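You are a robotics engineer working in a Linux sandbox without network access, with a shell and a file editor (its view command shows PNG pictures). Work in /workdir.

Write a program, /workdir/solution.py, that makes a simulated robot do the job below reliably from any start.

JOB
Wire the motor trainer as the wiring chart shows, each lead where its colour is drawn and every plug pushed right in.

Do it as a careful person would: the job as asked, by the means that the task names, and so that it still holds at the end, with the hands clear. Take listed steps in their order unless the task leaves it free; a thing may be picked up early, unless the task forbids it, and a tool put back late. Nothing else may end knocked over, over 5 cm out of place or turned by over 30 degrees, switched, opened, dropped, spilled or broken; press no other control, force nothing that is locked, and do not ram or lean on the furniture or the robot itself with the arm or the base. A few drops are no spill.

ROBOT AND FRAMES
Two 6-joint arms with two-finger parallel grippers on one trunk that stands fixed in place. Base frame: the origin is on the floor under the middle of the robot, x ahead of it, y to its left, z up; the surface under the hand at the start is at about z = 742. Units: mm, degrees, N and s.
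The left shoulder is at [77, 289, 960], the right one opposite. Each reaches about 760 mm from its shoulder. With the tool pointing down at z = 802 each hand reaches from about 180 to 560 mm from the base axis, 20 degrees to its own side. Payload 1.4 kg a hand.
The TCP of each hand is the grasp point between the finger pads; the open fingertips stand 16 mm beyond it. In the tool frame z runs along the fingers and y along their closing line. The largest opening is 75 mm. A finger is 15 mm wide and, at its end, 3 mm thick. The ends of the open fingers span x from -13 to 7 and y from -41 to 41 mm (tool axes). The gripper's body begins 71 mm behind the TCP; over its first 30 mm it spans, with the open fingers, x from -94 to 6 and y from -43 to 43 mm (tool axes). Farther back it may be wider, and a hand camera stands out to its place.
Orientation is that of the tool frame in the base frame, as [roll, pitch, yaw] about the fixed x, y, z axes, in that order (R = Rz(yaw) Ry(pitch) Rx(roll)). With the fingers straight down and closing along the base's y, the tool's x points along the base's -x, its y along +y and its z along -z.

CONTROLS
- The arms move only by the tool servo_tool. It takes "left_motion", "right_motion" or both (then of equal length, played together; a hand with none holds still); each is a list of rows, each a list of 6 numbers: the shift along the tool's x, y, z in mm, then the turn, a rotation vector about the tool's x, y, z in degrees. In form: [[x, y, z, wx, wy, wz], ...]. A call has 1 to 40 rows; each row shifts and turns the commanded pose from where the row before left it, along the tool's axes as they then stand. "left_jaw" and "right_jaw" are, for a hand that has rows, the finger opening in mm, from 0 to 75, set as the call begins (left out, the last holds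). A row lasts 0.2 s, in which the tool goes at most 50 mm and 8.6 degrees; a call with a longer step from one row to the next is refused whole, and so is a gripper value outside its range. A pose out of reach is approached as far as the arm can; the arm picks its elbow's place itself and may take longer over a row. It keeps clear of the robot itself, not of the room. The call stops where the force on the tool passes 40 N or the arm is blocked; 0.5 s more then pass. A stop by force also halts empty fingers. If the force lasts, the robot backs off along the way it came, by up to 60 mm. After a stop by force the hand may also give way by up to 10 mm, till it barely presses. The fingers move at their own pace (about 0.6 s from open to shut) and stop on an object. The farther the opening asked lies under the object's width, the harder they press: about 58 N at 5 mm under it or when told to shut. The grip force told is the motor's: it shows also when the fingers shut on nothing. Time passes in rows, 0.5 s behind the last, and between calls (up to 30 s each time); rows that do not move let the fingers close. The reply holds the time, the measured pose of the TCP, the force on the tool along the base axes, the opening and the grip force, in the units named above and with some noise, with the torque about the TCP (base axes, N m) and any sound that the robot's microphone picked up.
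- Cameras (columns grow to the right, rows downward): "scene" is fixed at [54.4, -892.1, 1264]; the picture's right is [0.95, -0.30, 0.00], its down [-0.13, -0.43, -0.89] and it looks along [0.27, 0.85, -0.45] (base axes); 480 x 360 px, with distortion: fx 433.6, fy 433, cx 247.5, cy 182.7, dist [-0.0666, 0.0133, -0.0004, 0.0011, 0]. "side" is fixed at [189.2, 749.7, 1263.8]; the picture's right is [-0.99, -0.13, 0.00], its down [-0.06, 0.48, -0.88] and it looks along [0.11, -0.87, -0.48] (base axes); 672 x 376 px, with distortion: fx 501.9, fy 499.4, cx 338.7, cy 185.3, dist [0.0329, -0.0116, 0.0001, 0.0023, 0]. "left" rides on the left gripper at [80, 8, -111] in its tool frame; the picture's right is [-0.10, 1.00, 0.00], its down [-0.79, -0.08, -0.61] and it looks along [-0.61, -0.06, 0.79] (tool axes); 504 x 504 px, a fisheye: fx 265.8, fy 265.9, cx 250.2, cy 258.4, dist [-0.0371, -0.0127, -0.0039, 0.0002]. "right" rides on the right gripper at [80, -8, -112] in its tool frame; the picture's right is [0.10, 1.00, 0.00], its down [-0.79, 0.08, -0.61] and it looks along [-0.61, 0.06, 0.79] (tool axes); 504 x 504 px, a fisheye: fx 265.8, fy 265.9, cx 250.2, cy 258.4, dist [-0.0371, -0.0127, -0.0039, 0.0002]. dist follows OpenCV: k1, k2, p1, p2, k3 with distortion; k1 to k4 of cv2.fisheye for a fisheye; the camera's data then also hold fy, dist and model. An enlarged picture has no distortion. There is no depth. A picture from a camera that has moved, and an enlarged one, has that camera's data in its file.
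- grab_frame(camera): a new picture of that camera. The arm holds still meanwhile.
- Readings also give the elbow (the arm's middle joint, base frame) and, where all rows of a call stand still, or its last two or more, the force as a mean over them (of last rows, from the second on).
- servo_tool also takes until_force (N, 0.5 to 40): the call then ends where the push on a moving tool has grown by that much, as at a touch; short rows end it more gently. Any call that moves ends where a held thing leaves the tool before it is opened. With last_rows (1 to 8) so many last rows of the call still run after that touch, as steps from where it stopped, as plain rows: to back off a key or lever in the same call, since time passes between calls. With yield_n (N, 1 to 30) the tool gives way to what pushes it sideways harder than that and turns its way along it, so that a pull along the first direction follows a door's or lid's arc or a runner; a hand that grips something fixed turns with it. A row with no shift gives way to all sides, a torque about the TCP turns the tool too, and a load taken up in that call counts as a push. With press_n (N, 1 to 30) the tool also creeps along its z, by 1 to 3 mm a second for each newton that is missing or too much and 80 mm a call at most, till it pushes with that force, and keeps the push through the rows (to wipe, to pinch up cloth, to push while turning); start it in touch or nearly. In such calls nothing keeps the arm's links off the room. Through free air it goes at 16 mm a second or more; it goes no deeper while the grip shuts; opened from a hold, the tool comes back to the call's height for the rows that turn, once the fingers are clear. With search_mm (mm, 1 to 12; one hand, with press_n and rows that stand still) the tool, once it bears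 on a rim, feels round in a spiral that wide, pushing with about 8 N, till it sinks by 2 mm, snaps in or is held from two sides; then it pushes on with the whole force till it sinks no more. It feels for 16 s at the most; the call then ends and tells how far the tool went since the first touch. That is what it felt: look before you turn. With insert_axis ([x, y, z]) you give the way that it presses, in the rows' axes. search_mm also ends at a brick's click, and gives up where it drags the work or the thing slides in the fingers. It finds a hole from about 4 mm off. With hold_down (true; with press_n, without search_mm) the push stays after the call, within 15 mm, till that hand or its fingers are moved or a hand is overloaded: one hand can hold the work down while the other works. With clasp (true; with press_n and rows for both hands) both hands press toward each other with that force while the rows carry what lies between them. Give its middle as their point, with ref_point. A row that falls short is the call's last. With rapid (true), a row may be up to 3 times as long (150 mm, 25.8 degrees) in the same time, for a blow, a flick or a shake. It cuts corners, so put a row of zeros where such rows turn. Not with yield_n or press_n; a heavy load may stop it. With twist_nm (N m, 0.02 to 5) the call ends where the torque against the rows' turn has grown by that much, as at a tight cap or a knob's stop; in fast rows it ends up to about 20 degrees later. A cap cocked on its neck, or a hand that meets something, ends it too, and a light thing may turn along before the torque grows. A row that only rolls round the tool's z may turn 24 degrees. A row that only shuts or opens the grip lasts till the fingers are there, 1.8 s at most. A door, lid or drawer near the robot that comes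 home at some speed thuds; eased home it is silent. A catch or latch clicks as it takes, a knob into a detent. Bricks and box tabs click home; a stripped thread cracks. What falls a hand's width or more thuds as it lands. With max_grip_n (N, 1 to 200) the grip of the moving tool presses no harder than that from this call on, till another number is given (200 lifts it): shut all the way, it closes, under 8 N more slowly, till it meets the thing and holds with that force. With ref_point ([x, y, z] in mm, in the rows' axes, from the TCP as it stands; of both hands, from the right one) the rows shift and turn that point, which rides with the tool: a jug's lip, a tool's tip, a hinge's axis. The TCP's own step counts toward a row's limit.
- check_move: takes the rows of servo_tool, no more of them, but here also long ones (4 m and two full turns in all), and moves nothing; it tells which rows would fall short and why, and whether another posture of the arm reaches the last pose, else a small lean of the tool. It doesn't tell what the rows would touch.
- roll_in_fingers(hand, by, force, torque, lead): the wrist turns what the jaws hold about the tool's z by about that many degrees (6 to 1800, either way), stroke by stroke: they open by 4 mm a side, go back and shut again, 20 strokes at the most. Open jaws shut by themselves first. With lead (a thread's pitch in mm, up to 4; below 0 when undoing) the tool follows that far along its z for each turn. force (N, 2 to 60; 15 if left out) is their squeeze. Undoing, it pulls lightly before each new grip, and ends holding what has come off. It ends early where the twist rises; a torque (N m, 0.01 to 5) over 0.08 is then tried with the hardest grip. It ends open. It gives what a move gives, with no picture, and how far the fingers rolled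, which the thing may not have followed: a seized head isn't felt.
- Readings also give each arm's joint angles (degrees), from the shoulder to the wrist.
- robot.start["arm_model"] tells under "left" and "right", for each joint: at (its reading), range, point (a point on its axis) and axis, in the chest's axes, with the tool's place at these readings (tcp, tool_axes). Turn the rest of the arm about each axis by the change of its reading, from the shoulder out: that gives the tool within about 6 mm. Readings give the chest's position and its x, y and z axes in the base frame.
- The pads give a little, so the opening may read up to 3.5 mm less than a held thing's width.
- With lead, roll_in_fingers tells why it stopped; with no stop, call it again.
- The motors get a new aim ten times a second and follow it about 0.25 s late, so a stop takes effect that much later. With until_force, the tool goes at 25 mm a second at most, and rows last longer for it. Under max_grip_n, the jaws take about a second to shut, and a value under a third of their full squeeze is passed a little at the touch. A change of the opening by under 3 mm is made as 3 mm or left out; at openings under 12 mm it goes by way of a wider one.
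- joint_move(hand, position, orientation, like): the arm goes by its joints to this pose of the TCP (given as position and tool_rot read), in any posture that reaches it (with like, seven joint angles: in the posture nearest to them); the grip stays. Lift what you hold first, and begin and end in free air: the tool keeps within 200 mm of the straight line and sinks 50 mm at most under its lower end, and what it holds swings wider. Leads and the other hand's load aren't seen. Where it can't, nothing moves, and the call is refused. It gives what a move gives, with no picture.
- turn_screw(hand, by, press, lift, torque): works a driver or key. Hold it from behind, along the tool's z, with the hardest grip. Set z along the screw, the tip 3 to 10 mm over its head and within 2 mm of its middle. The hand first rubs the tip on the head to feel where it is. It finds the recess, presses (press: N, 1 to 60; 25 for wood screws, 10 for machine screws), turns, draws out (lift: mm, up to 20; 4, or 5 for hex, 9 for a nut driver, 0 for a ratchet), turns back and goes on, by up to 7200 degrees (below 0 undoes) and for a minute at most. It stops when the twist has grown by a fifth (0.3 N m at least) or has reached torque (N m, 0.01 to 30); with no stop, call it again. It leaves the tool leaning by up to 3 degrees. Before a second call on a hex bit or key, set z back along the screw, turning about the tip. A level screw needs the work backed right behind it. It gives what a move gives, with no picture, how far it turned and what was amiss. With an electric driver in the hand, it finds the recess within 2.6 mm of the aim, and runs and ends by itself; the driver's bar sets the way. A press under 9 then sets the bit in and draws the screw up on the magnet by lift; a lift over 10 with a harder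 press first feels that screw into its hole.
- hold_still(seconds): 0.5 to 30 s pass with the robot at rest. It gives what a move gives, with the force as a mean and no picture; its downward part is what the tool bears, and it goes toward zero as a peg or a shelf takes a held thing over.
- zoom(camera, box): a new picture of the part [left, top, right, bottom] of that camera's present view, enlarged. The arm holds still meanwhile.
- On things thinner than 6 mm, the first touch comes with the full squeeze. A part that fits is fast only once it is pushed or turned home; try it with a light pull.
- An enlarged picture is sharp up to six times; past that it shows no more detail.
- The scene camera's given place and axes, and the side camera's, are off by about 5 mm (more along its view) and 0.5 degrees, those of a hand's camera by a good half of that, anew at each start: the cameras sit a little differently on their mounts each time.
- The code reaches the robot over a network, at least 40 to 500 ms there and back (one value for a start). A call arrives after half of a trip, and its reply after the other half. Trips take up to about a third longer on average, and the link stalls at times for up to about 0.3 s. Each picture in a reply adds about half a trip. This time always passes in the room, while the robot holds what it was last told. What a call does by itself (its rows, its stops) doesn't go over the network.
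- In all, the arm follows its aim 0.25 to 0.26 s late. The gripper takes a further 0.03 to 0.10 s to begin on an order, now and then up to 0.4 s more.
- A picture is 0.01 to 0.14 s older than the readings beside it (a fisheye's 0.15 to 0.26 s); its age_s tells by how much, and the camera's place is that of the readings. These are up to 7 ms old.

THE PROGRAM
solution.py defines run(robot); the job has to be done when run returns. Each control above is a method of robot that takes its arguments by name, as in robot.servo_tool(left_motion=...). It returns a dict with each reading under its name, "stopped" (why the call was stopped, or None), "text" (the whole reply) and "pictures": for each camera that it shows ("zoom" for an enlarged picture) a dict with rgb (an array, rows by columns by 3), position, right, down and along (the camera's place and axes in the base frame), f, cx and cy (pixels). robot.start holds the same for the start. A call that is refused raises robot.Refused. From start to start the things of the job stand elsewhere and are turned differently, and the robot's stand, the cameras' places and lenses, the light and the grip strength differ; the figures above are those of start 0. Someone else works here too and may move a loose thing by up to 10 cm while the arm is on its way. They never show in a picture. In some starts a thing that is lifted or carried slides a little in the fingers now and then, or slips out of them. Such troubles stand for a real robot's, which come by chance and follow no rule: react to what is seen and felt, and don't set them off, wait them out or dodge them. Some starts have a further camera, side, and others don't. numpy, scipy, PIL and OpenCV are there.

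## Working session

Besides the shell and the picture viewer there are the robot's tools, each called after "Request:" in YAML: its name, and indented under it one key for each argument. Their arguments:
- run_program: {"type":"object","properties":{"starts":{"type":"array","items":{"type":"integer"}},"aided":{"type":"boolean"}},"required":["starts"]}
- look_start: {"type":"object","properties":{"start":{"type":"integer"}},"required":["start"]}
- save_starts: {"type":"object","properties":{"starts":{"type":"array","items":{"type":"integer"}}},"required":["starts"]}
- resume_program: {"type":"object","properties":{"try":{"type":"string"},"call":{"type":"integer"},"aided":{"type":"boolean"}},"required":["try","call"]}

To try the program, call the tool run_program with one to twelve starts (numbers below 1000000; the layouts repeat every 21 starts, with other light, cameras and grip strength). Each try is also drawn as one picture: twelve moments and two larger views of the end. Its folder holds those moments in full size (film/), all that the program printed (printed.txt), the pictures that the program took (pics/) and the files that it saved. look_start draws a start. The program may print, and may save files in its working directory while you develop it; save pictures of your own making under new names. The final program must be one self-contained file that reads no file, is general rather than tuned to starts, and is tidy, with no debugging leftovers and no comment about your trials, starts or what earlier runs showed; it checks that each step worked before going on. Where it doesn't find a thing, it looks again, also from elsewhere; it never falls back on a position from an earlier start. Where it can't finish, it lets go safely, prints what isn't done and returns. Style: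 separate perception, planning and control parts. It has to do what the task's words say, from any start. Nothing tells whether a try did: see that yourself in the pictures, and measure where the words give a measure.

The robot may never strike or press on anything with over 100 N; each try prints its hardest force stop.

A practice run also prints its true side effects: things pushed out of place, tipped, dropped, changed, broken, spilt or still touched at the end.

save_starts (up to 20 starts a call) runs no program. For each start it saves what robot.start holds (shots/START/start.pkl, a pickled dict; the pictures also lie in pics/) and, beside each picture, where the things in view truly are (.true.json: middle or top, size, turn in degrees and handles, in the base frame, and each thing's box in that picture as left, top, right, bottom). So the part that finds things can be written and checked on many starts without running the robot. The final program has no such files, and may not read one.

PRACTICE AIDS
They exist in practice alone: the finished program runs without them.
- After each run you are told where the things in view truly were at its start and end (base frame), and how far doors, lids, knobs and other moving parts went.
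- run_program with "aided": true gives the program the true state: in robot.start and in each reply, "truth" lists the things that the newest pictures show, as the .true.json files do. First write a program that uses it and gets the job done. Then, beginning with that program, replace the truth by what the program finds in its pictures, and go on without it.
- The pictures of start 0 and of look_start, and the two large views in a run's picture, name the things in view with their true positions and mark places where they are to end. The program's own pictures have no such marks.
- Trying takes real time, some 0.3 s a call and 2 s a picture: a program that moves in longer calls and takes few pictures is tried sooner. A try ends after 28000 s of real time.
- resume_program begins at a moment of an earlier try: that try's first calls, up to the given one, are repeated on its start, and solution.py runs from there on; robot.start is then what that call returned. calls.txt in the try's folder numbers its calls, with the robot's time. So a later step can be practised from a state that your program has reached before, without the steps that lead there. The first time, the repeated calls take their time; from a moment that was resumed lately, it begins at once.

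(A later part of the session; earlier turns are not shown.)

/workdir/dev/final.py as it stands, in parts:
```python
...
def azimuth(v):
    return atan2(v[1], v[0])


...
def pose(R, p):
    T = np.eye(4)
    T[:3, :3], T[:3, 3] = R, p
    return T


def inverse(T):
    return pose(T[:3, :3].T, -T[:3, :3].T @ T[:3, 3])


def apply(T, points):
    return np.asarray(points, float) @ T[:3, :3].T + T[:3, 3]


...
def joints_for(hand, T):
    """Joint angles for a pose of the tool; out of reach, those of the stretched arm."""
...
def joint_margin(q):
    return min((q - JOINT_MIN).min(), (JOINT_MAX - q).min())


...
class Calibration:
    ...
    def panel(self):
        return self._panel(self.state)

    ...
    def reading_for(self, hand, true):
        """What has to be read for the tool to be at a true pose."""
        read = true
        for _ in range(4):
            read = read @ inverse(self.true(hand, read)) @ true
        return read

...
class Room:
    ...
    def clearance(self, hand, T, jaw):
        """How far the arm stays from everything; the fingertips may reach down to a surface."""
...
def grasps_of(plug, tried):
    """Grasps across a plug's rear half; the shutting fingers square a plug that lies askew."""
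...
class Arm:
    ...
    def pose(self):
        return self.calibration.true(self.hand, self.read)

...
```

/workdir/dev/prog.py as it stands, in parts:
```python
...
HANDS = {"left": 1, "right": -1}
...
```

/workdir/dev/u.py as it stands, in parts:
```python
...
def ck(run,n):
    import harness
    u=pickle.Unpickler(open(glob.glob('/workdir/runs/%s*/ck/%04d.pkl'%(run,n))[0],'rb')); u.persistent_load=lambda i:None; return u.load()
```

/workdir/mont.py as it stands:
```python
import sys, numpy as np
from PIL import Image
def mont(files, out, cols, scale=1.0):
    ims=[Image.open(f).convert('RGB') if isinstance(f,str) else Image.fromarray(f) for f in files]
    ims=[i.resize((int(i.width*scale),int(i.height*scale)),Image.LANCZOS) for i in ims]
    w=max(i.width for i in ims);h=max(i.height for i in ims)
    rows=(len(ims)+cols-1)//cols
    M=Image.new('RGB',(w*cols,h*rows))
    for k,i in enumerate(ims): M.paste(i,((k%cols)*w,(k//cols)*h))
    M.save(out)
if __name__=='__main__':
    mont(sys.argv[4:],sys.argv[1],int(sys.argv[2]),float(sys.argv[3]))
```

```bash
cd /workdir && cat src/m_arm.py src/y_search.py
```

```text
# ---------------------------------------------------------------------------------------------
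# Control: one arm
# ---------------------------------------------------------------------------------------------

class Setback(Exception):
    """A step didn't work out; the job looks again and goes on from what it then sees."""


class OutOfReach(Setback):
    """A loose plug lies where it can't be grasped."""


class OutOfSight(OutOfReach):
    """A loose plug isn't found."""


class Arm:
    """Moves one arm by true poses and takes its pictures."""

    def __init__(self, robot, room, hand):
        self.robot, self.room, self.calibration, self.hand = robot, room, room.calibration, hand
        self.reply = robot.start
        self.command = read_pose(robot.start, hand)
        self.sightings = 0  # pictures in which the panel was made out
        self.greys = []
        self.snapped = False  # whether a plug was heard to snap in

    @property
    def read(self):
        return read_pose(self.reply, self.hand)

    @property
    def pose(self):
        return self.calibration.true(self.hand, self.read)

    @property
    def gap(self):
        return self.reply[self.hand + "_finger_gap"]

    squeeze = property(lambda self: self.reply[self.hand + "_finger_force"])  #dev
    force = property(lambda self: np.array(self.reply.get(self.hand + "_mean force", self.reply[self.hand + "_force"])))  #dev
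    def play(self, commands, jaw=None, **options):
        """Commands a pose for each row; tells whether all of them were played."""
        if jaw is not None:
            options[self.hand + "_jaw"] = jaw
        commands = path(self.hand, [self.command] + [in_range(self.hand, T) for T in commands], 45, 8)
        for first in range(0, len(commands), 40):
            part = [self.command, *commands[first:first + 40]]
            rows = [pose_step(inverse(a) @ b).tolist() for a, b in zip(part, part[1:])]
            try:
                self.reply = self.robot.servo_tool(**{self.hand + "_motion": rows}, **options)
            except self.robot.Refused as refusal:
                raise Setback(f"a move was refused: {refusal}") from refusal
            self.snapped |= "snap" in str(self.reply.get("heard"))
            self.command = part[-1]
            if self.reply["stopped"] or "out of reach" in self.reply["text"]:
                self.command = self.read
                note("STOP", self.hand, self.reply["stopped"], self.force)  #dev
                return False
        return True

    def go(self, *goals, mm=30, degrees=6, **options):
        legs = [self.command] + [self.calibration.reading_for(self.hand, goal) for goal in goals]
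        if not self.play(path(self.hand, legs, mm, degrees), **options):
            raise Setback("the arm met something on its way")

    def descend(self, goal, point, heights):
        """Comes straight down over a goal, and works off the joints' friction on the way."""
        for height in heights:
            wanted = self.calibration.reading_for(self.hand, shifted(goal, height * UP))
            error = apply(wanted, point) - apply(self.read, point)
            note("      desc", height, -error)  #dev
            step = shifted(self.command, error * [0.7, 0.7, 1])
            if norm(error) > 30 or not self.play(blend(self.hand, self.command, step, 6, 3)):
                raise Setback("the arm is held back")

    def grip(self, opening, force=None, rows=4):
        options = {} if force is None else {"max_grip_n": force}
        self.play([self.command] * rows, jaw=opening, **options)

    def picture(self):
        """A new picture; where it shows the panel, it also sharpens the calibration."""
        calibration = self.calibration
        picture = Picture(self.robot.grab_frame(camera=self.hand)["pictures"][self.hand])
        guess = inverse(calibration.panel) @ calibration.camera(self.hand, picture)
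        uncovered = 0.65 - 0.028 * len(self.room.plugged)
        seen = track_panel(picture, guess, uncovered) or track_panel(picture, search_panel(picture, guess))
        picture.fixed = seen is not None and calibration.update(self.hand, picture, *seen)
        if picture.fixed:
            self.sightings += 1
            greys = socket_grey(picture, seen[0])
            note("  grey", len(greys), np.median(greys, 0) if len(greys) else None)  #dev
            if len(greys) >= 8 and len(self.greys) < 8:
                self.greys.append(np.median(greys, 0))
        if self.greys:
            picture.neutral = np.median(self.greys, 0)
        picture.pose = calibration.camera(self.hand, picture)
        if picture.fixed and np.sqrt(np.trace(seen[1][:3, :3])) < 0.8:
            picture.pose = calibration.panel @ seen[0]
        return picture

    def close_up(self, wide, place, radius):
        """An enlarged picture of a place that a picture just taken shows."""
        half = max(42, radius * wide.focal[0] / norm(place - wide.pose[:3, 3]))
        x, y = np.clip(wide.project(place), half, np.array(wide.rgb.shape[1::-1]) - half)
        box = [int(v) for v in (x - half, y - half, x + half, y + half)]
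        picture = Picture(self.robot.zoom(camera=self.hand, box=box)["pictures"]["zoom"], wide.neutral)
        picture.pose = wide.pose @ inverse(wide.read) @ picture.read
        return picture


# ---------------------------------------------------------------------------------------------
# Control: looking round
# ---------------------------------------------------------------------------------------------

class Bench:
    """The two hands, and what they have found out about the things before them."""

    def __init__(self, robot):
        self.calibration = Calibration(robot.start)
        self.room = Room(self.calibration)
        self.hands = {name: Hand(robot, self.room, name) for name in HANDS}
        self.wiring = {}
        self.last_seen = {colour: [] for colour in PLUG_TINTS}

    def use(self, name):
        """A hand to work with, the other one being out of the way."""
        for other in self.hands.values():
            if other.hand != name:
                other.park()
        return self.hands[name]

    def hands_for(self, place):
        """The hands' names, the one on that side of the trainer first."""
        return sorted(HANDS, key=lambda name: -HANDS[name] * (place[1] - self.calibration.panel[1, 3]))

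    def open_sockets(self, colour):
        return [socket for socket in self.wiring[colour] if socket not in self.room.plugged]

    def tether(self, colour):
        """The place of a lead's seated plug, or None."""
        seated = [socket for socket in self.wiring.get(colour, []) if socket in self.room.plugged]
        return self.room.socket(seated[0]) if seated else None

    def other_plugs(self, colour):
        """The loose plugs of the other leads, as they were last seen."""
        return [plug for other in self.wiring if other != colour and self.open_sockets(other)
                for plug in self.last_seen[other]]

    def survey(self):
        for hand in self.hands.values():
            hand.go(parking_pose(hand.hand), jaw=75)
        for name in HANDS:
            self.calibrate(self.use(name))
            if not self.wiring:
                self.study_chart(self.hands[name])
        if not self.wiring:
            raise Setback("the chart can't be read")

    def calibrate(self, hand):
        """Finds the panel, and views it from several sides to learn how the hand truly stands."""
        side = HANDS[hand.hand]
        for x, y in ((430, 30), (380, 60), (480, 0), (400, -30), (350, 90), (500, 90)):
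            if not hand.sightings:
                hand.go(viewpoint(self.calibration, hand.hand, np.array([x, y * side, PANEL_Z]), -25 * side, 42, 340))
                hand.picture()
        if not hand.sightings:
            raise Setback("the trainer isn't in view")
        pictures = []
        for turn, steepness, x in ((0, 30, 30), (-55, 22, 70), (-50, 50, 40), (45, 35, 30)):
            target = apply(self.calibration.panel, [-x * side, -20, 0])
            pictures.append(hand.look(target, facing=outward(hand.hand, target) + turn * side,
                                      steepness=steepness, distance=240))
        pictures = [picture for picture in pictures if picture is not None]
        if pictures:
            self.calibration.move_mount(hand.hand, measure_mount(pictures, self.calibration.mount[hand.hand]))

    def study_chart(self, hand):
        for facing, distance in ((-15, 330), (10, 380), (-30, 360)):
            picture = hand.look(self.room.chart_pose()[:3, 3], facing=facing * HANDS[hand.hand],
                                steepness=68, distance=distance)
            reading = picture and read_chart(picture, self.room.chart_pose())
            if reading:
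                self.wiring, self.room.chart = reading
                return

    def scan(self, picture, colour, around):
        """What looks like loose plugs of a colour round a place on the table or on the panel."""
        panel, tether = self.calibration.panel, self.tether(colour)
        corners = np.array(list(itertools.product((-1, 1), (-1, 1), (0, 1))))
        if around[2] > PANEL_Z - 5:
            level, bears, hidden = PANEL_Z, self.room.over_panel, []
        else:
            level, bears = TABLE_Z, self.room.on_table
            hidden = [np.array(list(itertools.product(*np.transpose(Room.MOUNT)))),
                      apply(panel, corners * [*(PANEL_HALF + 2), -50])]
        hidden += [apply(panel, SOCKETS[socket] + corners * [6, 6, 34])
                   for socket, seated in self.room.plugged.items() if seated == colour]
        found = find_lying_plugs(picture, colour, np.r_[around[:2], level + PLUG_RADIUS], 220, hidden)
        note("  scan", colour, [(round(score, 2), plug[:2, 3].round(), round(azimuth(plug[:3, 2]))) for score, plug in found[:4]])  #dev
        return [plug for score, plug in found if score > 0.6 and bears(plug[:3, 3])
                and (tether is None or norm(plug[:3, 3] - tether) < LEAD_LENGTH)][:3]

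    def places_to_search(self, colour):
        side, tether = -1 if SOCKETS[self.wiring[colour], 0].mean() < -30 else 1, self.tether(colour)
        places = [apply(self.calibration.panel, [sign * x, y, TABLE_Z - PANEL_Z]) for sign in (side, -side)
                  for x, y in ((260, -20), (260, 130), (260, -130), (90, 150), (90, -150), (400, 0))]
        if tether is None:
            places[6:6] = [apply(self.calibration.panel, [x, 0, 0]) for x in (60 * side, -60 * side)]
        return ([plug[:3, 3] for plug in self.last_seen[colour][:1]]
                + [place for place in places if tether is None or norm(place - tether) < LEAD_LENGTH + 30])

    def sight_plugs(self, place, colour, turn):
        """Fits to what looks like loose plugs of a colour round a place, best first."""
        hand = self.use(self.hands_for(place)[0])
        wide, fits = hand.look(place, facing=outward(hand.hand, place) + turn), []
        if wide is None:
            return []
        for other in self.wiring:
            if other != colour and self.open_sockets(other) and not self.room.over_panel(place):
                self.last_seen[other] = self.scan(wide, other, place)[:2] or self.last_seen[other]
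        for rough in self.scan(wide, colour, place):
            if sum(fit.body > SURE_FIT for fit in fits) < len(self.open_sockets(colour)):
                fits.append(refine_lying_plug(hand.close_up(wide, rough[:3, 3], 40), rough, colour))
        note("  fits", colour, [(f.plug[:3, 3].round(), round(azimuth(f.plug[:3, 2])), round(pitch_of(f.plug)), round(f.body, 2)) for f in fits])  #dev
        return sorted(fits, key=lambda fit: -fit.body)

    def find_plugs(self, colour, turn):
        """Looks round for the loose plugs of a colour; turn varies the side from which it looks.

        A doubtful one counts if it is seen in the same pose from another side.
        """
        for place in self.places_to_search(colour):
            fits = self.sight_plugs(place, colour, turn)
            earlier = [fit for fit in fits if fit.body > 0.45]
            if earlier and earlier[0].body <= SURE_FIT:
                fits = self.sight_plugs(earlier[0].plug[:3, 3], colour, turn + (45 if turn <= 0 else -45))
            else:
                earlier = []
            plugs = [fit.plug for fit in fits if fit.body > SURE_FIT or any(fit.confirms(other) for other in earlier)]
            if plugs:
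                self.last_seen[colour] = plugs
                return plugs
        return []

    def review(self, expected):
        """Looks for plugs of the expected colours in sockets, from other sides where a doubt is left.

        Gives each plug's rise, or None where there is none. A socket that can't be judged is left out.
        """
        views, doubtful = {socket: [] for socket in expected}, set(expected)
        for name, turn in (("right", 0), ("left", 0), ("left", -60), ("right", -60), ("right", 40), ("left", 40)):
            sockets = [socket for socket in doubtful if SOCKETS[socket, 0] * HANDS[name] < 0]
            if not sockets:
                continue
            hand, target = self.use(name), apply(self.calibration.panel, SOCKETS[sockets].mean(0))
            wide = hand.look(target, facing=outward(name, target) + turn * HANDS[name], steepness=42, distance=260)
            for socket in sockets if wide and wide.fixed else []:
                rise, shows = hand.inspect(wide, socket, expected[socket])
                views[socket].append((rise, shows))
                if rise is not None and abs(rise) < SURELY_HOME:
                    views[socket] = views[socket][-1:]
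                    doubtful.remove(socket)
        expected and note("REVIEW", {s: v for s, v in views.items() if s in doubtful})  #dev
        verdicts = {}
        for socket, seen in views.items():
            rises = [rise for rise, _ in seen if rise is not None]
            if rises:
                verdicts[socket] = np.median(rises)
            elif len(seen) > 1 and not any(shows for _, shows in seen):
                verdicts[socket] = None
        return verdicts
```

```bash
cd /workdir && cat hp lg | head -40; for s in 149 151 152; do echo == $s; ./lg 038_start$s 2>/dev/null | grep -nE "MOVED" | head -5; done; ./lg 038_start149 640 690 | grep -vE "desc|grey" | cut -c1-170 | head -50
```

```text
#!/usr/bin/env python3
# hp COLS SIZE run:call ... : zoom pictures at or before calls
import sys,numpy as np,cv2
from PIL import Image
from pic import files
from mont import mont
ims=[];C={}
for a in sys.argv[3:]:
    r,c=a.split(':'); r=r if '_' in r else r
    F=C.setdefault(r,files(r)); k=max(x for x in F if x<=int(c)); im=Image.open(F[k]).convert('RGB'); s=int(sys.argv[2])
    im=np.array(im.resize((s,s*im.height//im.width),Image.LANCZOS)); cv2.putText(im,a.split('start')[-1],(4,16),0,0.5,(255,0,255),1); ims.append(im)
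mont(ims,'/workdir/v/a.png',int(sys.argv[1]))
#!/bin/bash
# lg RUN [from] [to]
d=/workdir/runs/$1; [ -d $d ] || d=$(ls -d $d* | head -1); grep -vE " (track|fix|chi|grey) " $d/log.txt | awk -v a=${2:-0} -v b=${3:-99999} '($1+0>=a && $1+0<=b) || $1+0==0' | sed 's/array//g; s/  */ /g; s/\[ /[/g' | cut -c1-190
== 149
672: 671 MOVED [20.5 -12.3 9.7] 1
== 151
877: 865 MOVED [-15.3 11.2 -7. ] 1
== 152
640: 682 MOVED [-15.2 -11. -6.2] 2
 643 rise 11 orange 0.13 0.72 0.91
 643 SEATED orange 11 snap True rise 0.13 True []
 643 == plug orange t=1215 {0: 'red', 4: 'red', 1: 'black', 6: 'black', 2: 'yellow', 8: 'yellow', 9: 'green', 3: 'green', 10: 'blue', 5: 'blue', 11: 'orange'}
 646 scan orange [(1.21, ([364., -213.]), -150)]
 647 pitches [(1, 0.67, 0.45), (15, 0.95, 0.41), (21, 0.82, 0.35), (37, 0.78, 0.4), (49, 0.69, 0.46), (57, 0.59, 0.37), (-3, 0.7, 0.01), (8, 0.81, 0.06), (18, 0.81, 0.0),
 647 fits orange [(([364., -215., 754.]), -152, 15, 0.95)]
 647 grasp right [363.6 -214.9 753.7] jaw 28.0 swing 87.0 cost 2.68 facing 28.19
 650 hover [1.2 -1.8 -0.8 -0.6 -2.1 -0. ] 0.92 1.0
 654 down [0.1 0.5 -1.8] [0.7 -0.5 0.6]
 656 shut [-0.4 -0.7 -3.2] 11.2 60.3
 657 == picked orange t=1241 {0: 'red', 4: 'red', 1: 'black', 6: 'black', 2: 'yellow', 8: 'yellow', 9: 'green', 3: 'green', 10: 'blue', 5: 'blue', 11: 'orange'}
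 657 PIVOT 87.0 to 20 [176. 46.6 42.7]
 660 loose 11.8 7.9
 661 push 1.5 lag 5.0 [-5.8 -1.2 0.2 0.1 -0.1 -0.3] [-1.7 -2.7 0.5]
 662 push 2.4 lag -0.25 [-0.3 -1.6 -0.6 0.2 1. -0.5] [-4.1 -3.4 0.1]
 663 push 2.36 lag -2.02 [3.1 -2.5 2.9 0.4 0.2 -0.6] [2.1 -0.6 0.4]
 664 push 1.99 lag 0.7 [-0.3 -2.9 4.6 0.8 0.1 -0.6] [0.8 0.3 -0.9]
 665 push 2.12 lag 3.22 [-3.7 -4.3 4.4 1.2 -0.7 -0.4] [1.8 -1.2 -0.2]
 666 push 2.7 lag 2.69 [-3.2 -4.4 4.2 1.2 -0.6 -0.4] [0.5 -1.1 -0.2]
 669 HEARD pop
 671 MOVED [20.5 -12.3 9.7] 1
 672 held -20 1.51 [5.8 -0.5 -20.9] 0.28 [0. 0.2]
 672 held -4 -11.19 [-9. -0. -5.5] 0.67 [0.5 0. ]
 672 held 12 36.89 [4.9 -0.2 -6.4] 0.97 [0.9 0.4]
 672 held 28 36.94 [4.9 -0.3 -6.4] 0.97 [1. 0.5]
 672 held 44 36.95 [4.9 -0.3 -6.4] 0.95 [1. 0.5]
 672 held 60 35.74 [0.7 -0.3 -4.2] 1.0 [1. -0.1]
 672 holds 36.94 for 24.3 facing 126.61 [4.9 -0.3 -6.4] sure 0.97
 675 held -20 -15.37 [-8.6 -0.1 3.8] 0.49 [0. 0.1]
 675 held -4 -10.8 [-7.6 -0.3 -10.4] 0.74 [0.6 0. ]
 675 held 12 36.14 [3.5 -0.2 -5.7] 0.98 [1. 0.5]
 675 held 28 35.83 [3.2 -0.2 -5.6] 0.99 [1. 0.5]
 675 held 44 35.65 [2.9 -0.2 -5.5] 0.99 [1. 0.4]
 675 held 60 36.75 [4. -0.2 -5.8] 0.98 [1. 0.4]
 675 holds 35.65 for 36.94 facing 103.84 [2.9 -0.2 -5.5] sure 0.99
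 675 == present orange 7 t=1279 {0: 'red', 4: 'red', 1: 'black', 6: 'black', 2: 'yellow', 8: 'yellow', 9: 'green', 3: 'green', 10: 'blue', 5: 'blue', 11: 'orange'}
 677 line 0 [1.5 0.7 -0.4 -0.1 0.1 -0.1]
 683 tip [0.2 -0.8 -5.8] [-0.1 0.5 4.1] [0. 1. 1. 0. 2. 1.] None
 684 tip [-0.3 -1.7 -17.4] [4.5 1.1 8.1] [0. 3. 1. 2. 4. 1.] snap
 684 lean [0.1 0.1 -1. ]
 685 tip [-0.5 -1.4 -18.8] [-1.3 -0.4 14.7] [0. 5. 2. 1. 5. 0.] None
```

```bash
cd /workdir && ./hp 3 500 038_start149:645 038_start149:671 038_start149:674 038_start151:851 038_start151:865 038_start152:682 && sed -n 668,672p runs/038_start149/calls.txt | cut -c1-260; ./lg 038_start151 838 870 | grep -vE "desc|grey|held|push |pitches" | cut -c1-130;  ./lg 038_start152 655 686 | grep -vE "desc|grey|held|push |pitches" | cut -c1-130
```

```text
668 1264.6 s servo_tool
669 1273.5 s servo_tool
670 1274.8 s servo_tool
671 1275.2 s grab_frame
672 1276.0 s zoom
 842 holds -1.97 for 19.49 facing 126.78 [-1.9 -0.3 -9.1] sure 0.98
 842 PIVOT -1.97 to 20 [180.5 0. 42.1]
 845 loose 11.5 7.2
 854 holds 4.75 for 19.32 facing 126.78 [-2.3 -0.1 -8.9] sure 1.0
 854 PIVOT 4.75 to 20 [180.4 0. 41.9]
 857 loose 11.5 7.3
 865 MOVED [-15.3 11.2 -7. ] 1
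 866 holds 6.91 for 20.63 facing 126.78 [-1.7 -0.3 -9.8] sure 0.98
 866 == present orange 7 t=1489 {0: 'red', 4: 'red', 1: 'black', 6: 'black', 2: 'yellow', 8: 'yellow', 9: 'green', 3: 'green', 10:
 868 line 0 [-0.7 -0. 1. -0.1 -0.5 -0. ]
 657 tip [0.2 -1. 1.9] [-4.1 -1.1 6.4] [0. 2. 2. -1. 1. 0.] None
 658 MISSED [-0.4 -0. 2.8]
 662 line 0 [-0.1 0. 0.9 -0.1 0.1 -0. ]
 668 tip [-0.2 -1.7 -5. ] [-1. -0.2 5. ] [0. 1. 3. -2. 1. 1.] None
 669 tip [-1.1 -2.4 -11.6] [-3.1 -1.3 10.7] [0. 3. 4. -1. 3. 0.] None
 669 lean [0. 0. -1.]
 670 tip [-1.8 -2.8 -17.3] [-1.2 -0.3 16.3] [0. 5. 5. 0. 5. 0.] snap
 676 rise 7 orange -0.52 0.06 0.0
 676 SEATED orange 7 snap True rise None False []
 676 == review t=1330 {0: 'red', 4: 'red', 1: 'black', 6: 'black', 2: 'yellow', 8: 'yellow', 9: 'green', 3: 'green', 10: 'blue', 5
 682 MOVED [-15.2 -11. -6.2] 2
 683 rise 0 red -0.05 0.9 1.0
 684 rise 1 black -0.2 0.8 1.0
 685 rise 2 yellow 0.3 0.92 1.0
 686 rise 3 green 0.12 0.67 0.67
```

View /workdir/v/a.png

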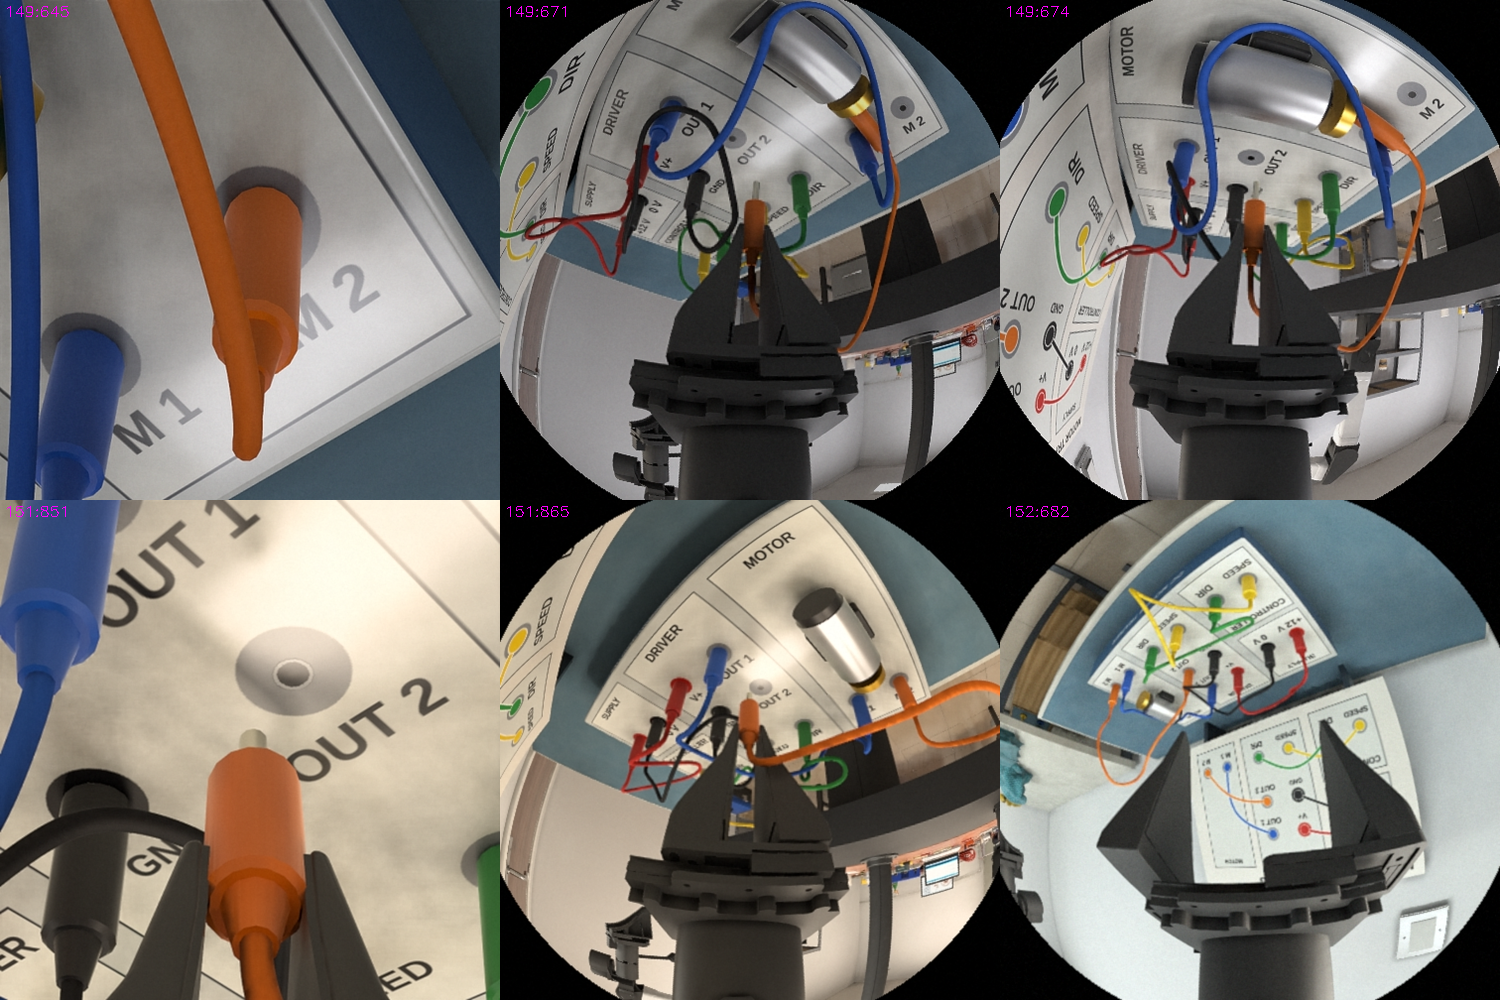

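```bash
cd /workdir && cat dev/u.py; ./lg 038_start156 | grep -E "fits yellow|SETB|== plug yellow|TURN" | cut -c1-200 | head -12; ./lg 038_start157 | grep -E "fits orange|SETB|== plug orange|TURN|grasp" | cut -c1-160 | tail -32; ls runs/038_start156/ck | tr '\n' ' ' | cut -c1-400
```

```text
import sys,pickle,glob,json,os
sys.path.insert(0,'/workdir/dev'); sys.path.insert(0,'/workdir')
from prog import *
import prog
from mont import mont
from PIL import Image
np.set_printoptions(precision=2,suppress=True,linewidth=170)
def loadD(f):
    c,D=pickle.load(open(f,'rb'))
    for p in D.values(): p.rgb=p.rgb.astype(np.float32)
    return c,D
def u8(a): return np.clip(np.nan_to_num(a),0,255).astype(np.uint8)
def ck(run,n):
    import harness
    u=pickle.Unpickler(open(glob.glob('/workdir/runs/%s*/ck/%04d.pkl'%(run,n))[0],'rb')); u.persistent_load=lambda i:None; return u.load()
 265 == plug yellow t=447 {0: 'red', 4: 'red', 1: 'black', 6: 'black'}
 270 fits yellow [(([690., 113., 754.]), -90, 8, 0.88), (([651., 117., 752.]), -97, 0, 0.91)]
 270 SETBACK the yellow plug can't be reached
 270 == plug yellow t=453 {0: 'red', 4: 'red', 1: 'black', 6: 'black'}
 274 fits yellow [(([646., 115., 752.]), -86, 10, 0.87), (([690., 111., 750.]), -98, -1, 0.89)]
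 274 SETBACK the yellow plug can't be reached
 274 == plug yellow t=471 {0: 'red', 4: 'red', 1: 'black', 6: 'black'}
 278 fits yellow [(([652., 116., 750.]), -97, 0, 0.89), (([692., 113., 752.]), -96, 1, 0.91)]
 278 SETBACK the yellow plug can't be reached
 278 == plug yellow t=488 {0: 'red', 4: 'red', 1: 'black', 6: 'black'}
 282 fits yellow [(([651., 115., 750.]), -95, 3, 0.88), (([692., 110., 750.]), -96, 1, 0.94)]
 282 SETBACK the yellow plug can't be reached
 30 grasp left [258.9 282.9 749.3] jaw 30.66 swing -49.07 cost 2.03 facing -100.74
 76 grasp left [314.9 256.6 750.2] jaw 28.0 swing 85.72 cost 3.61 facing -7.96
 93 SETBACK the plug isn't between the fingers
 103 grasp left [324.9 209.8 748.9] jaw 30.77 swing 92.52 cost 4.93 facing -3.83
 153 grasp left [386.7 227.6 745.4] jaw 28.0 swing -47.47 cost 1.12 facing -23.4
 204 SETBACK the black plug can't be reached
 217 SETBACK the arm met something on its way
 269 SETBACK no loose black plug is in sight
 286 grasp left [434.3 210.2 748.1] jaw 38.99 swing -57.15 cost 8.38 facing 9.86
 303 SETBACK the plug isn't between the fingers
 333 grasp left [432.9 206.3 747.6] jaw 40.75 swing -46.6 cost 13.02 facing 12.28
 350 SETBACK the plug isn't between the fingers
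 408 SETBACK no loose black plug is in sight
 469 SETBACK no loose black plug is in sight
 484 grasp left [481.6 243.1 750.3] jaw 31.04 swing -44.79 cost 2.2 facing -89.39
 547 SETBACK no loose yellow plug is in sight
 599 grasp left [336. 306.5 750. ] jaw 28.0 swing -46.12 cost 1.12 facing 32.05
 669 SETBACK the pin doesn't find its socket
 678 grasp left [344.7 296.6 752.6] jaw 30.86 swing -55.16 cost 3.09 facing 42.69
 722 grasp right [275.8 -186.2 751.2] jaw 28.0 swing -50.29 cost 1.11 facing -265.59
 768 grasp right [377.2 -173.8 751.5] jaw 28.0 swing -46.07 cost 1.0 facing -49.26
 825 grasp right [400.3 -215.2 750.7] jaw 28.0 swing -44.76 cost 1.12 facing -263.78
 871 grasp right [300.9 -151.4 757.5] jaw 30.68 swing -50.71 cost 1.6 facing -44.63
 914 == plug orange t=1604 {0: 'red', 4: 'red', 2: 'yellow', 8: 'yellow', 9: 'green', 3: 'green', 10: 'blue', 5: 'blue'}
 919 fits orange [(([471., -58., 751.]), 107, 1, 0.9), (([512., -44., 749.]), 107, 1, 0.89)]
 919 SETBACK the orange plug can't be reached
 919 == plug orange t=1610 {0: 'red', 4: 'red', 2: 'yellow', 8: 'yellow', 9: 'green', 3: 'green', 10: 'blue', 5: 'blue'}
 923 fits orange [(([513., -44., 748.]), 107, 0, 0.93), (([471., -56., 751.]), 101, 11, 0.59)]
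 923 SETBACK the orange plug can't be reached
 923 == plug orange t=1629 {0: 'red', 4: 'red', 2: 'yellow', 8: 'yellow', 9: 'green', 3: 'green', 10: 'blue', 5: 'blue'}
 927 fits orange [(([472., -58., 750.]), 106, 2, 0.86), (([513., -45., 748.]), 105, 3, 0.9)]
 927 SETBACK the orange plug can't be reached
0025.pkl 0040.pkl 0052.pkl 0079.pkl 0093.pkl 0124.pkl 0141.pkl 0156.pkl 0169.pkl 0188.pkl 0205.pkl 0238.pkl 0265.pkl 0270.pkl 0274.pkl 0278.pkl 0282.pkl 0286.pkl 0290.pkl 0294.pkl 0309.pkl 0323.pkl 0339.pkl 0369.pkl 0383.pkl 0399.pkl 0414.pkl 0427.pkl 0446.pkl 0460.pkl 0487.pkl 0503.pkl 0518.pkl 0531.pkl 0547.pkl 0581.pkl 0602.pkl 0618.pkl 0632.pkl 0646.pkl 0662.pkl 0684.pkl 0688.pkl 0692.pkl 0696
```

```bash
cd /workdir && cat dev/harness.py | head -150; sed -n 1,222p src/a_geometry.py | grep -nE "^(def|class|[A-Z_]+ ?[,=])" | cut -c1-150
```

```text
import re,sys,pickle,json,os,traceback,time,glob
sys.path.insert(0,'/workdir/dev'); sys.path.insert(0,'/workdir')
import prog
from prog import *
from PIL import Image
np.set_printoptions(precision=1,suppress=True,linewidth=220,legacy='1.25')
class Wrap:
    def __init__(s,rb,n=0): s.rb=rb; s.n=n; s.start=rb.start; s.Refused=rb.Refused; s.last=rb.start; s.truth=None
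    def __getattr__(s,k):
        def f(**kw):
            r=getattr(s.rb,k)(**kw); s.n+=1
            if 'clock' in r: s.last=r
            if r.get('truth'): s.truth=r['truth']
            for l in r.get('text','').split('\n'):
                if k not in ('grab_frame','zoom') and l.strip() and not re.match(r'(stop|clock|(left|right)[_ ](position|tool_rot|force|moment|finger|joint|elbow|mean)|chest |head pan|heard)',l): prog.note('TEXT',l[:300])
            if r.get('heard') and 'snap' not in str(r['heard']): prog.note('HEARD',r['heard'])
            return r
        return f
class Pk(pickle.Pickler):
    def persistent_id(s,o): return 'R' if isinstance(o,Wrap) else None
def go(robot,resume=None,then=None,limit=None,setbacks=12):
    R=Wrap(robot); f=open('log.txt','w'); os.makedirs('fits',exist_ok=True); os.makedirs('ck',exist_ok=True); cnt=[0]; last={}
    def note(*a): print('%4d'%R.n,*[round(float(x),2) if isinstance(x,float) else x for x in a],file=f,flush=True)
    def show(kind,*a):
        if kind!='fit': return
        pics,plug,edges,found=a; p=pics[0]; im=np.clip(p.rgb,0,255).astype(np.uint8).copy(); pts=edges[0][0]
        for u,ok in zip(p.project(apply(plug,pts)),found): cv2.circle(im,tuple(np.int32(u*16)),14,(0,255,255) if ok else (255,0,255),-1,8,4)
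        k=last[R.n]=last.get(R.n,-1)+1; Image.fromarray(im).save('fits/%04d_%d.jpg'%(R.n,k),quality=88)
        if k==0:
            q=copy.copy(p); q.rgb=p.rgb.astype(np.uint8); pickle.dump((q,plug),open('fits/%04d.pkl'%R.n,'wb'))
    ctx={}
    def dump(tag,p,*a):
        q=copy.copy(p); q.rgb=p.rgb.astype(np.uint8); c=dict(ctx); cal=c.pop('calibration',None)
        pickle.dump(dict(c,tag=tag,pic=q,a=a,panel=cal and cal.panel,truth=R.truth),open('fits/d%04d_%s.pkl'%(R.n,tag),'wb'))
    prog.dump=dump; prog.context=lambda **k:ctx.update(k)
    class Done(Exception): pass
    def checkpoint(job,tag,*a):
        note('==',tag,*a,'t=%.0f'%R.last['clock'],dict(job.room.plugged)); Pk(open('ck/%04d.pkl'%R.n,'wb')).dump(job)
        if tag=='plug':
            cnt[0]+=1
            if limit and cnt[0]>limit: raise Done
    def setback(job,e):
        note('SETBACK',e)
        if not isinstance(e,Setback): traceback.print_exc(file=f)
        ctx['n']=ctx.get('n',0)+1
        if ctx['n']>setbacks: raise Done
    prog.setback=setback
    def true_rise(p):
        t=R.truth or []; t=t.get('things',[]) if isinstance(t,dict) else t
        return [('T',x['centre'][2]-803) for x in t if 'plug' in x.get('name','') and 'centre' in x and norm(np.array(x['centre'][:2])-p[:2])<15]
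    prog.true_rise=true_rise
    prog.note,prog.show,prog.checkpoint=note,show,checkpoint; t0=time.time()
    try:
        if resume:
            u=pickle.Unpickler(open(resume,'rb')); u.persistent_load=lambda i:R; job=u.load(); R.n=int(os.path.basename(resume)[:4])
            then(job,R) if then else (job.wire(),[job.attempt(h.park) for h in job.hands.values()],note('GIVEUP',job.undone()))
        else: prog.run(R)
    except Done: pass
    except Exception: traceback.print_exc(file=f); print('ERR')
    note('END real %.0f cpu %.0f'%(time.time()-t0,time.process_time())); f.flush()
24:TABLE_Z = 742.0
25:PANEL_Z = 792.0
26:PANEL_HALF = np.array([145.0, 99.0])
27:SOCKET_NAMES = ["+12 V", "0 V", "controller SPEED", "controller DIR", "V+", "OUT 1",
29:SOCKETS = np.array([[-119, 34, 0], [-79, 34, 0], [-119, -58, 0], [-79, -58, 0],
32:SOCKET_RADIUS = 9.0
33:PRINTED_FRAMES = np.array([[-138.82, -59.16, 1.18, 90.82], [-138.82, -59.16, -91.78, -6.19],
36:LEAD_LENGTH = 360.0  # between the plugs' middles, at the most
37:PIN_LENGTH = 16.0
38:PLUG_RADIUS = 6.0
40:UP = np.array([0.0, 0.0, 1.0])
47:def norm(v):
51:def unit(v):
56:def sin(angle):
60:def cos(angle):
64:def atan2(y, x):
68:def wrap(angle):
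72:def azimuth(v):
76:def heading(angle):
80:def rot_x(angle):
85:def rot_y(angle):
90:def rot_z(angle):
95:def rot(vector):
99:def rot_vector(R):
103:def pose(R, p):
109:def inverse(T):
113:def apply(T, points):
117:def shifted(T, shift):
121:def step_pose(step):
126:def pose_step(T):
134:HANDS = {"left": 1, "right": -1}
135:UPPER_ARM, FOREARM, WRIST_LINK, ELBOW_OFFSET = 264.0, 252.2, 73.8, 13.77
136:WRIST_TO_TCP = np.array([44.0, 0.0, 166.4])
137:JOINT_MIN = np.array([-148.0, -88.0, 25.0, -88.0, 2.0, -118.0])
138:JOINT_MAX = np.array([173.0, 118.0, 175.0, 88.0, 178.0, 118.0])
139:JOINT_STIFFNESS = np.array([80.0, 80.0, 80.0, 10.0, 10.0, 10.0])  # N m / rad
142:def shoulder(hand):
146:def chain(hand, q):
162:def forward(hand, q):
166:def joints_for(hand, T):
184:def joint_margin(q):
188:def in_range(hand, T, margin=0.0):
197:def eased(hand, T):
204:def joint_give(hand, q, point, force, moment=(0, 0, 0)):
211:def hand_pose(place, facing, tilt=0.0, roll=0.0, point=(0, 0, 0)):
220:def read_pose(reply, hand):
```

```bash
cd /workdir && cat > dev/t70.py <<'E'
from u import *
import collections
for run,n,colour,name in (('038_start156',270,'yellow','left'),('038_start157',919,'orange','right')):
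    job=ck(run,n); room=job.room
    print(run,'panel',room.calibration.panel[:3,3],azimuth(room.calibration.panel[:3,0]),'chart',room.chart[:3,3])
    for plug in job.last_seen[colour]:
        print(' plug',plug[:3,3],apply(inverse(room.calibration.panel),plug[:3,3]),azimuth(plug[:3,2]))
        for hand in HANDS:
            G=list(grasps_of(plug,[]))
            res=[]
            for g in G:
                c=min(room.clearance(hand,T,g.jaw) for T in (g.pose,g.hover))
                if c>-2:
                    m=min(joint_margin(joints_for(hand,room.calibration.reading_for(hand,T))) for T in (g.pose,g.hover))
                    if m>-1: res.append((round(g.cost,1),round(c,1),round(m,1),round(g.swing),round(g.jaw),round(azimuth(g.pose[:3,1])-90)))
            res.sort(); print('  ',hand,len(res),[tuple(map(float,r)) for r in res[:6]])
E
cd dev && time python3 t70.py
```

```text
038_start156 panel [490.2 -91.1 792. ] -87.89296849230045 chart [702.5 -97.4 925.7]
 plug [650.6 116.8 751.6] [-201.9  168.   -40.4] -96.71175383843989
   left 18 [(7.0, -0.7, 0.2, 90.0, 36.0, -254.0), (7.8, -1.0, 3.9, 69.0, 36.0, -254.0), (7.8, -0.8, 1.8, 84.0, 36.0, -254.0), (8.6, -1.0, 3.1, 78.0, 36.0, -254.0), (9.3, -1.5, 0.2, 90.0, 29.0, -254.0), (9.4, -1.1, 4.1, 72.0, 36.0, -254.0)]
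   right 0 []
 plug [690.1 112.9 753.9] [-196.5  207.3  -38.1] -90.09963483313821
   left 0 []
   right 0 []
038_start157 panel [334.1  53.4 792. ] -85.87911483828982 chart [539.7  -4.2 926.3]
 plug [471.4 -58.5 751.3] [121.5 128.9 -40.7] 106.52146653061376
   left 45 [(0.6, -1.5, 47.5, 119.0, 28.0, -73.0), (1.0, -1.6, 46.3, 120.0, 31.0, -81.0), (1.1, -1.7, 54.6, 126.0, 31.0, -81.0), (1.1, -1.5, 36.3, 114.0, 31.0, -81.0), (1.2, -1.7, 23.4, 108.0, 31.0, -81.0), (2.6, -0.8, 15.4, 101.0, 28.0, -73.0)]
   right 109 [(2.6, -0.8, 16.5, 101.0, 28.0, -73.0), (2.9, -1.7, 21.9, 105.0, 31.0, -66.0), (2.9, -1.6, 44.2, -60.0, 31.0, -261.0), (3.0, -1.6, 7.8, 102.0, 31.0, -81.0), (3.1, -1.2, 10.8, 96.0, 31.0, -81.0), (4.1, -1.9, 52.9, -62.0, 34.0, -268.0)]
 plug [512.1 -44.3 748.7] [110.3 170.5 -43.3] 106.56674261334526
   left 0 []
   right 0 []
real	0m28.433s
user	0m28.421s
sys	0m0.074s
```

```bash
cd /workdir && ./hp 2 700 038_start156:267 038_start157:916 038_start156:278 038_start157:921
```

```text
(no output)
```

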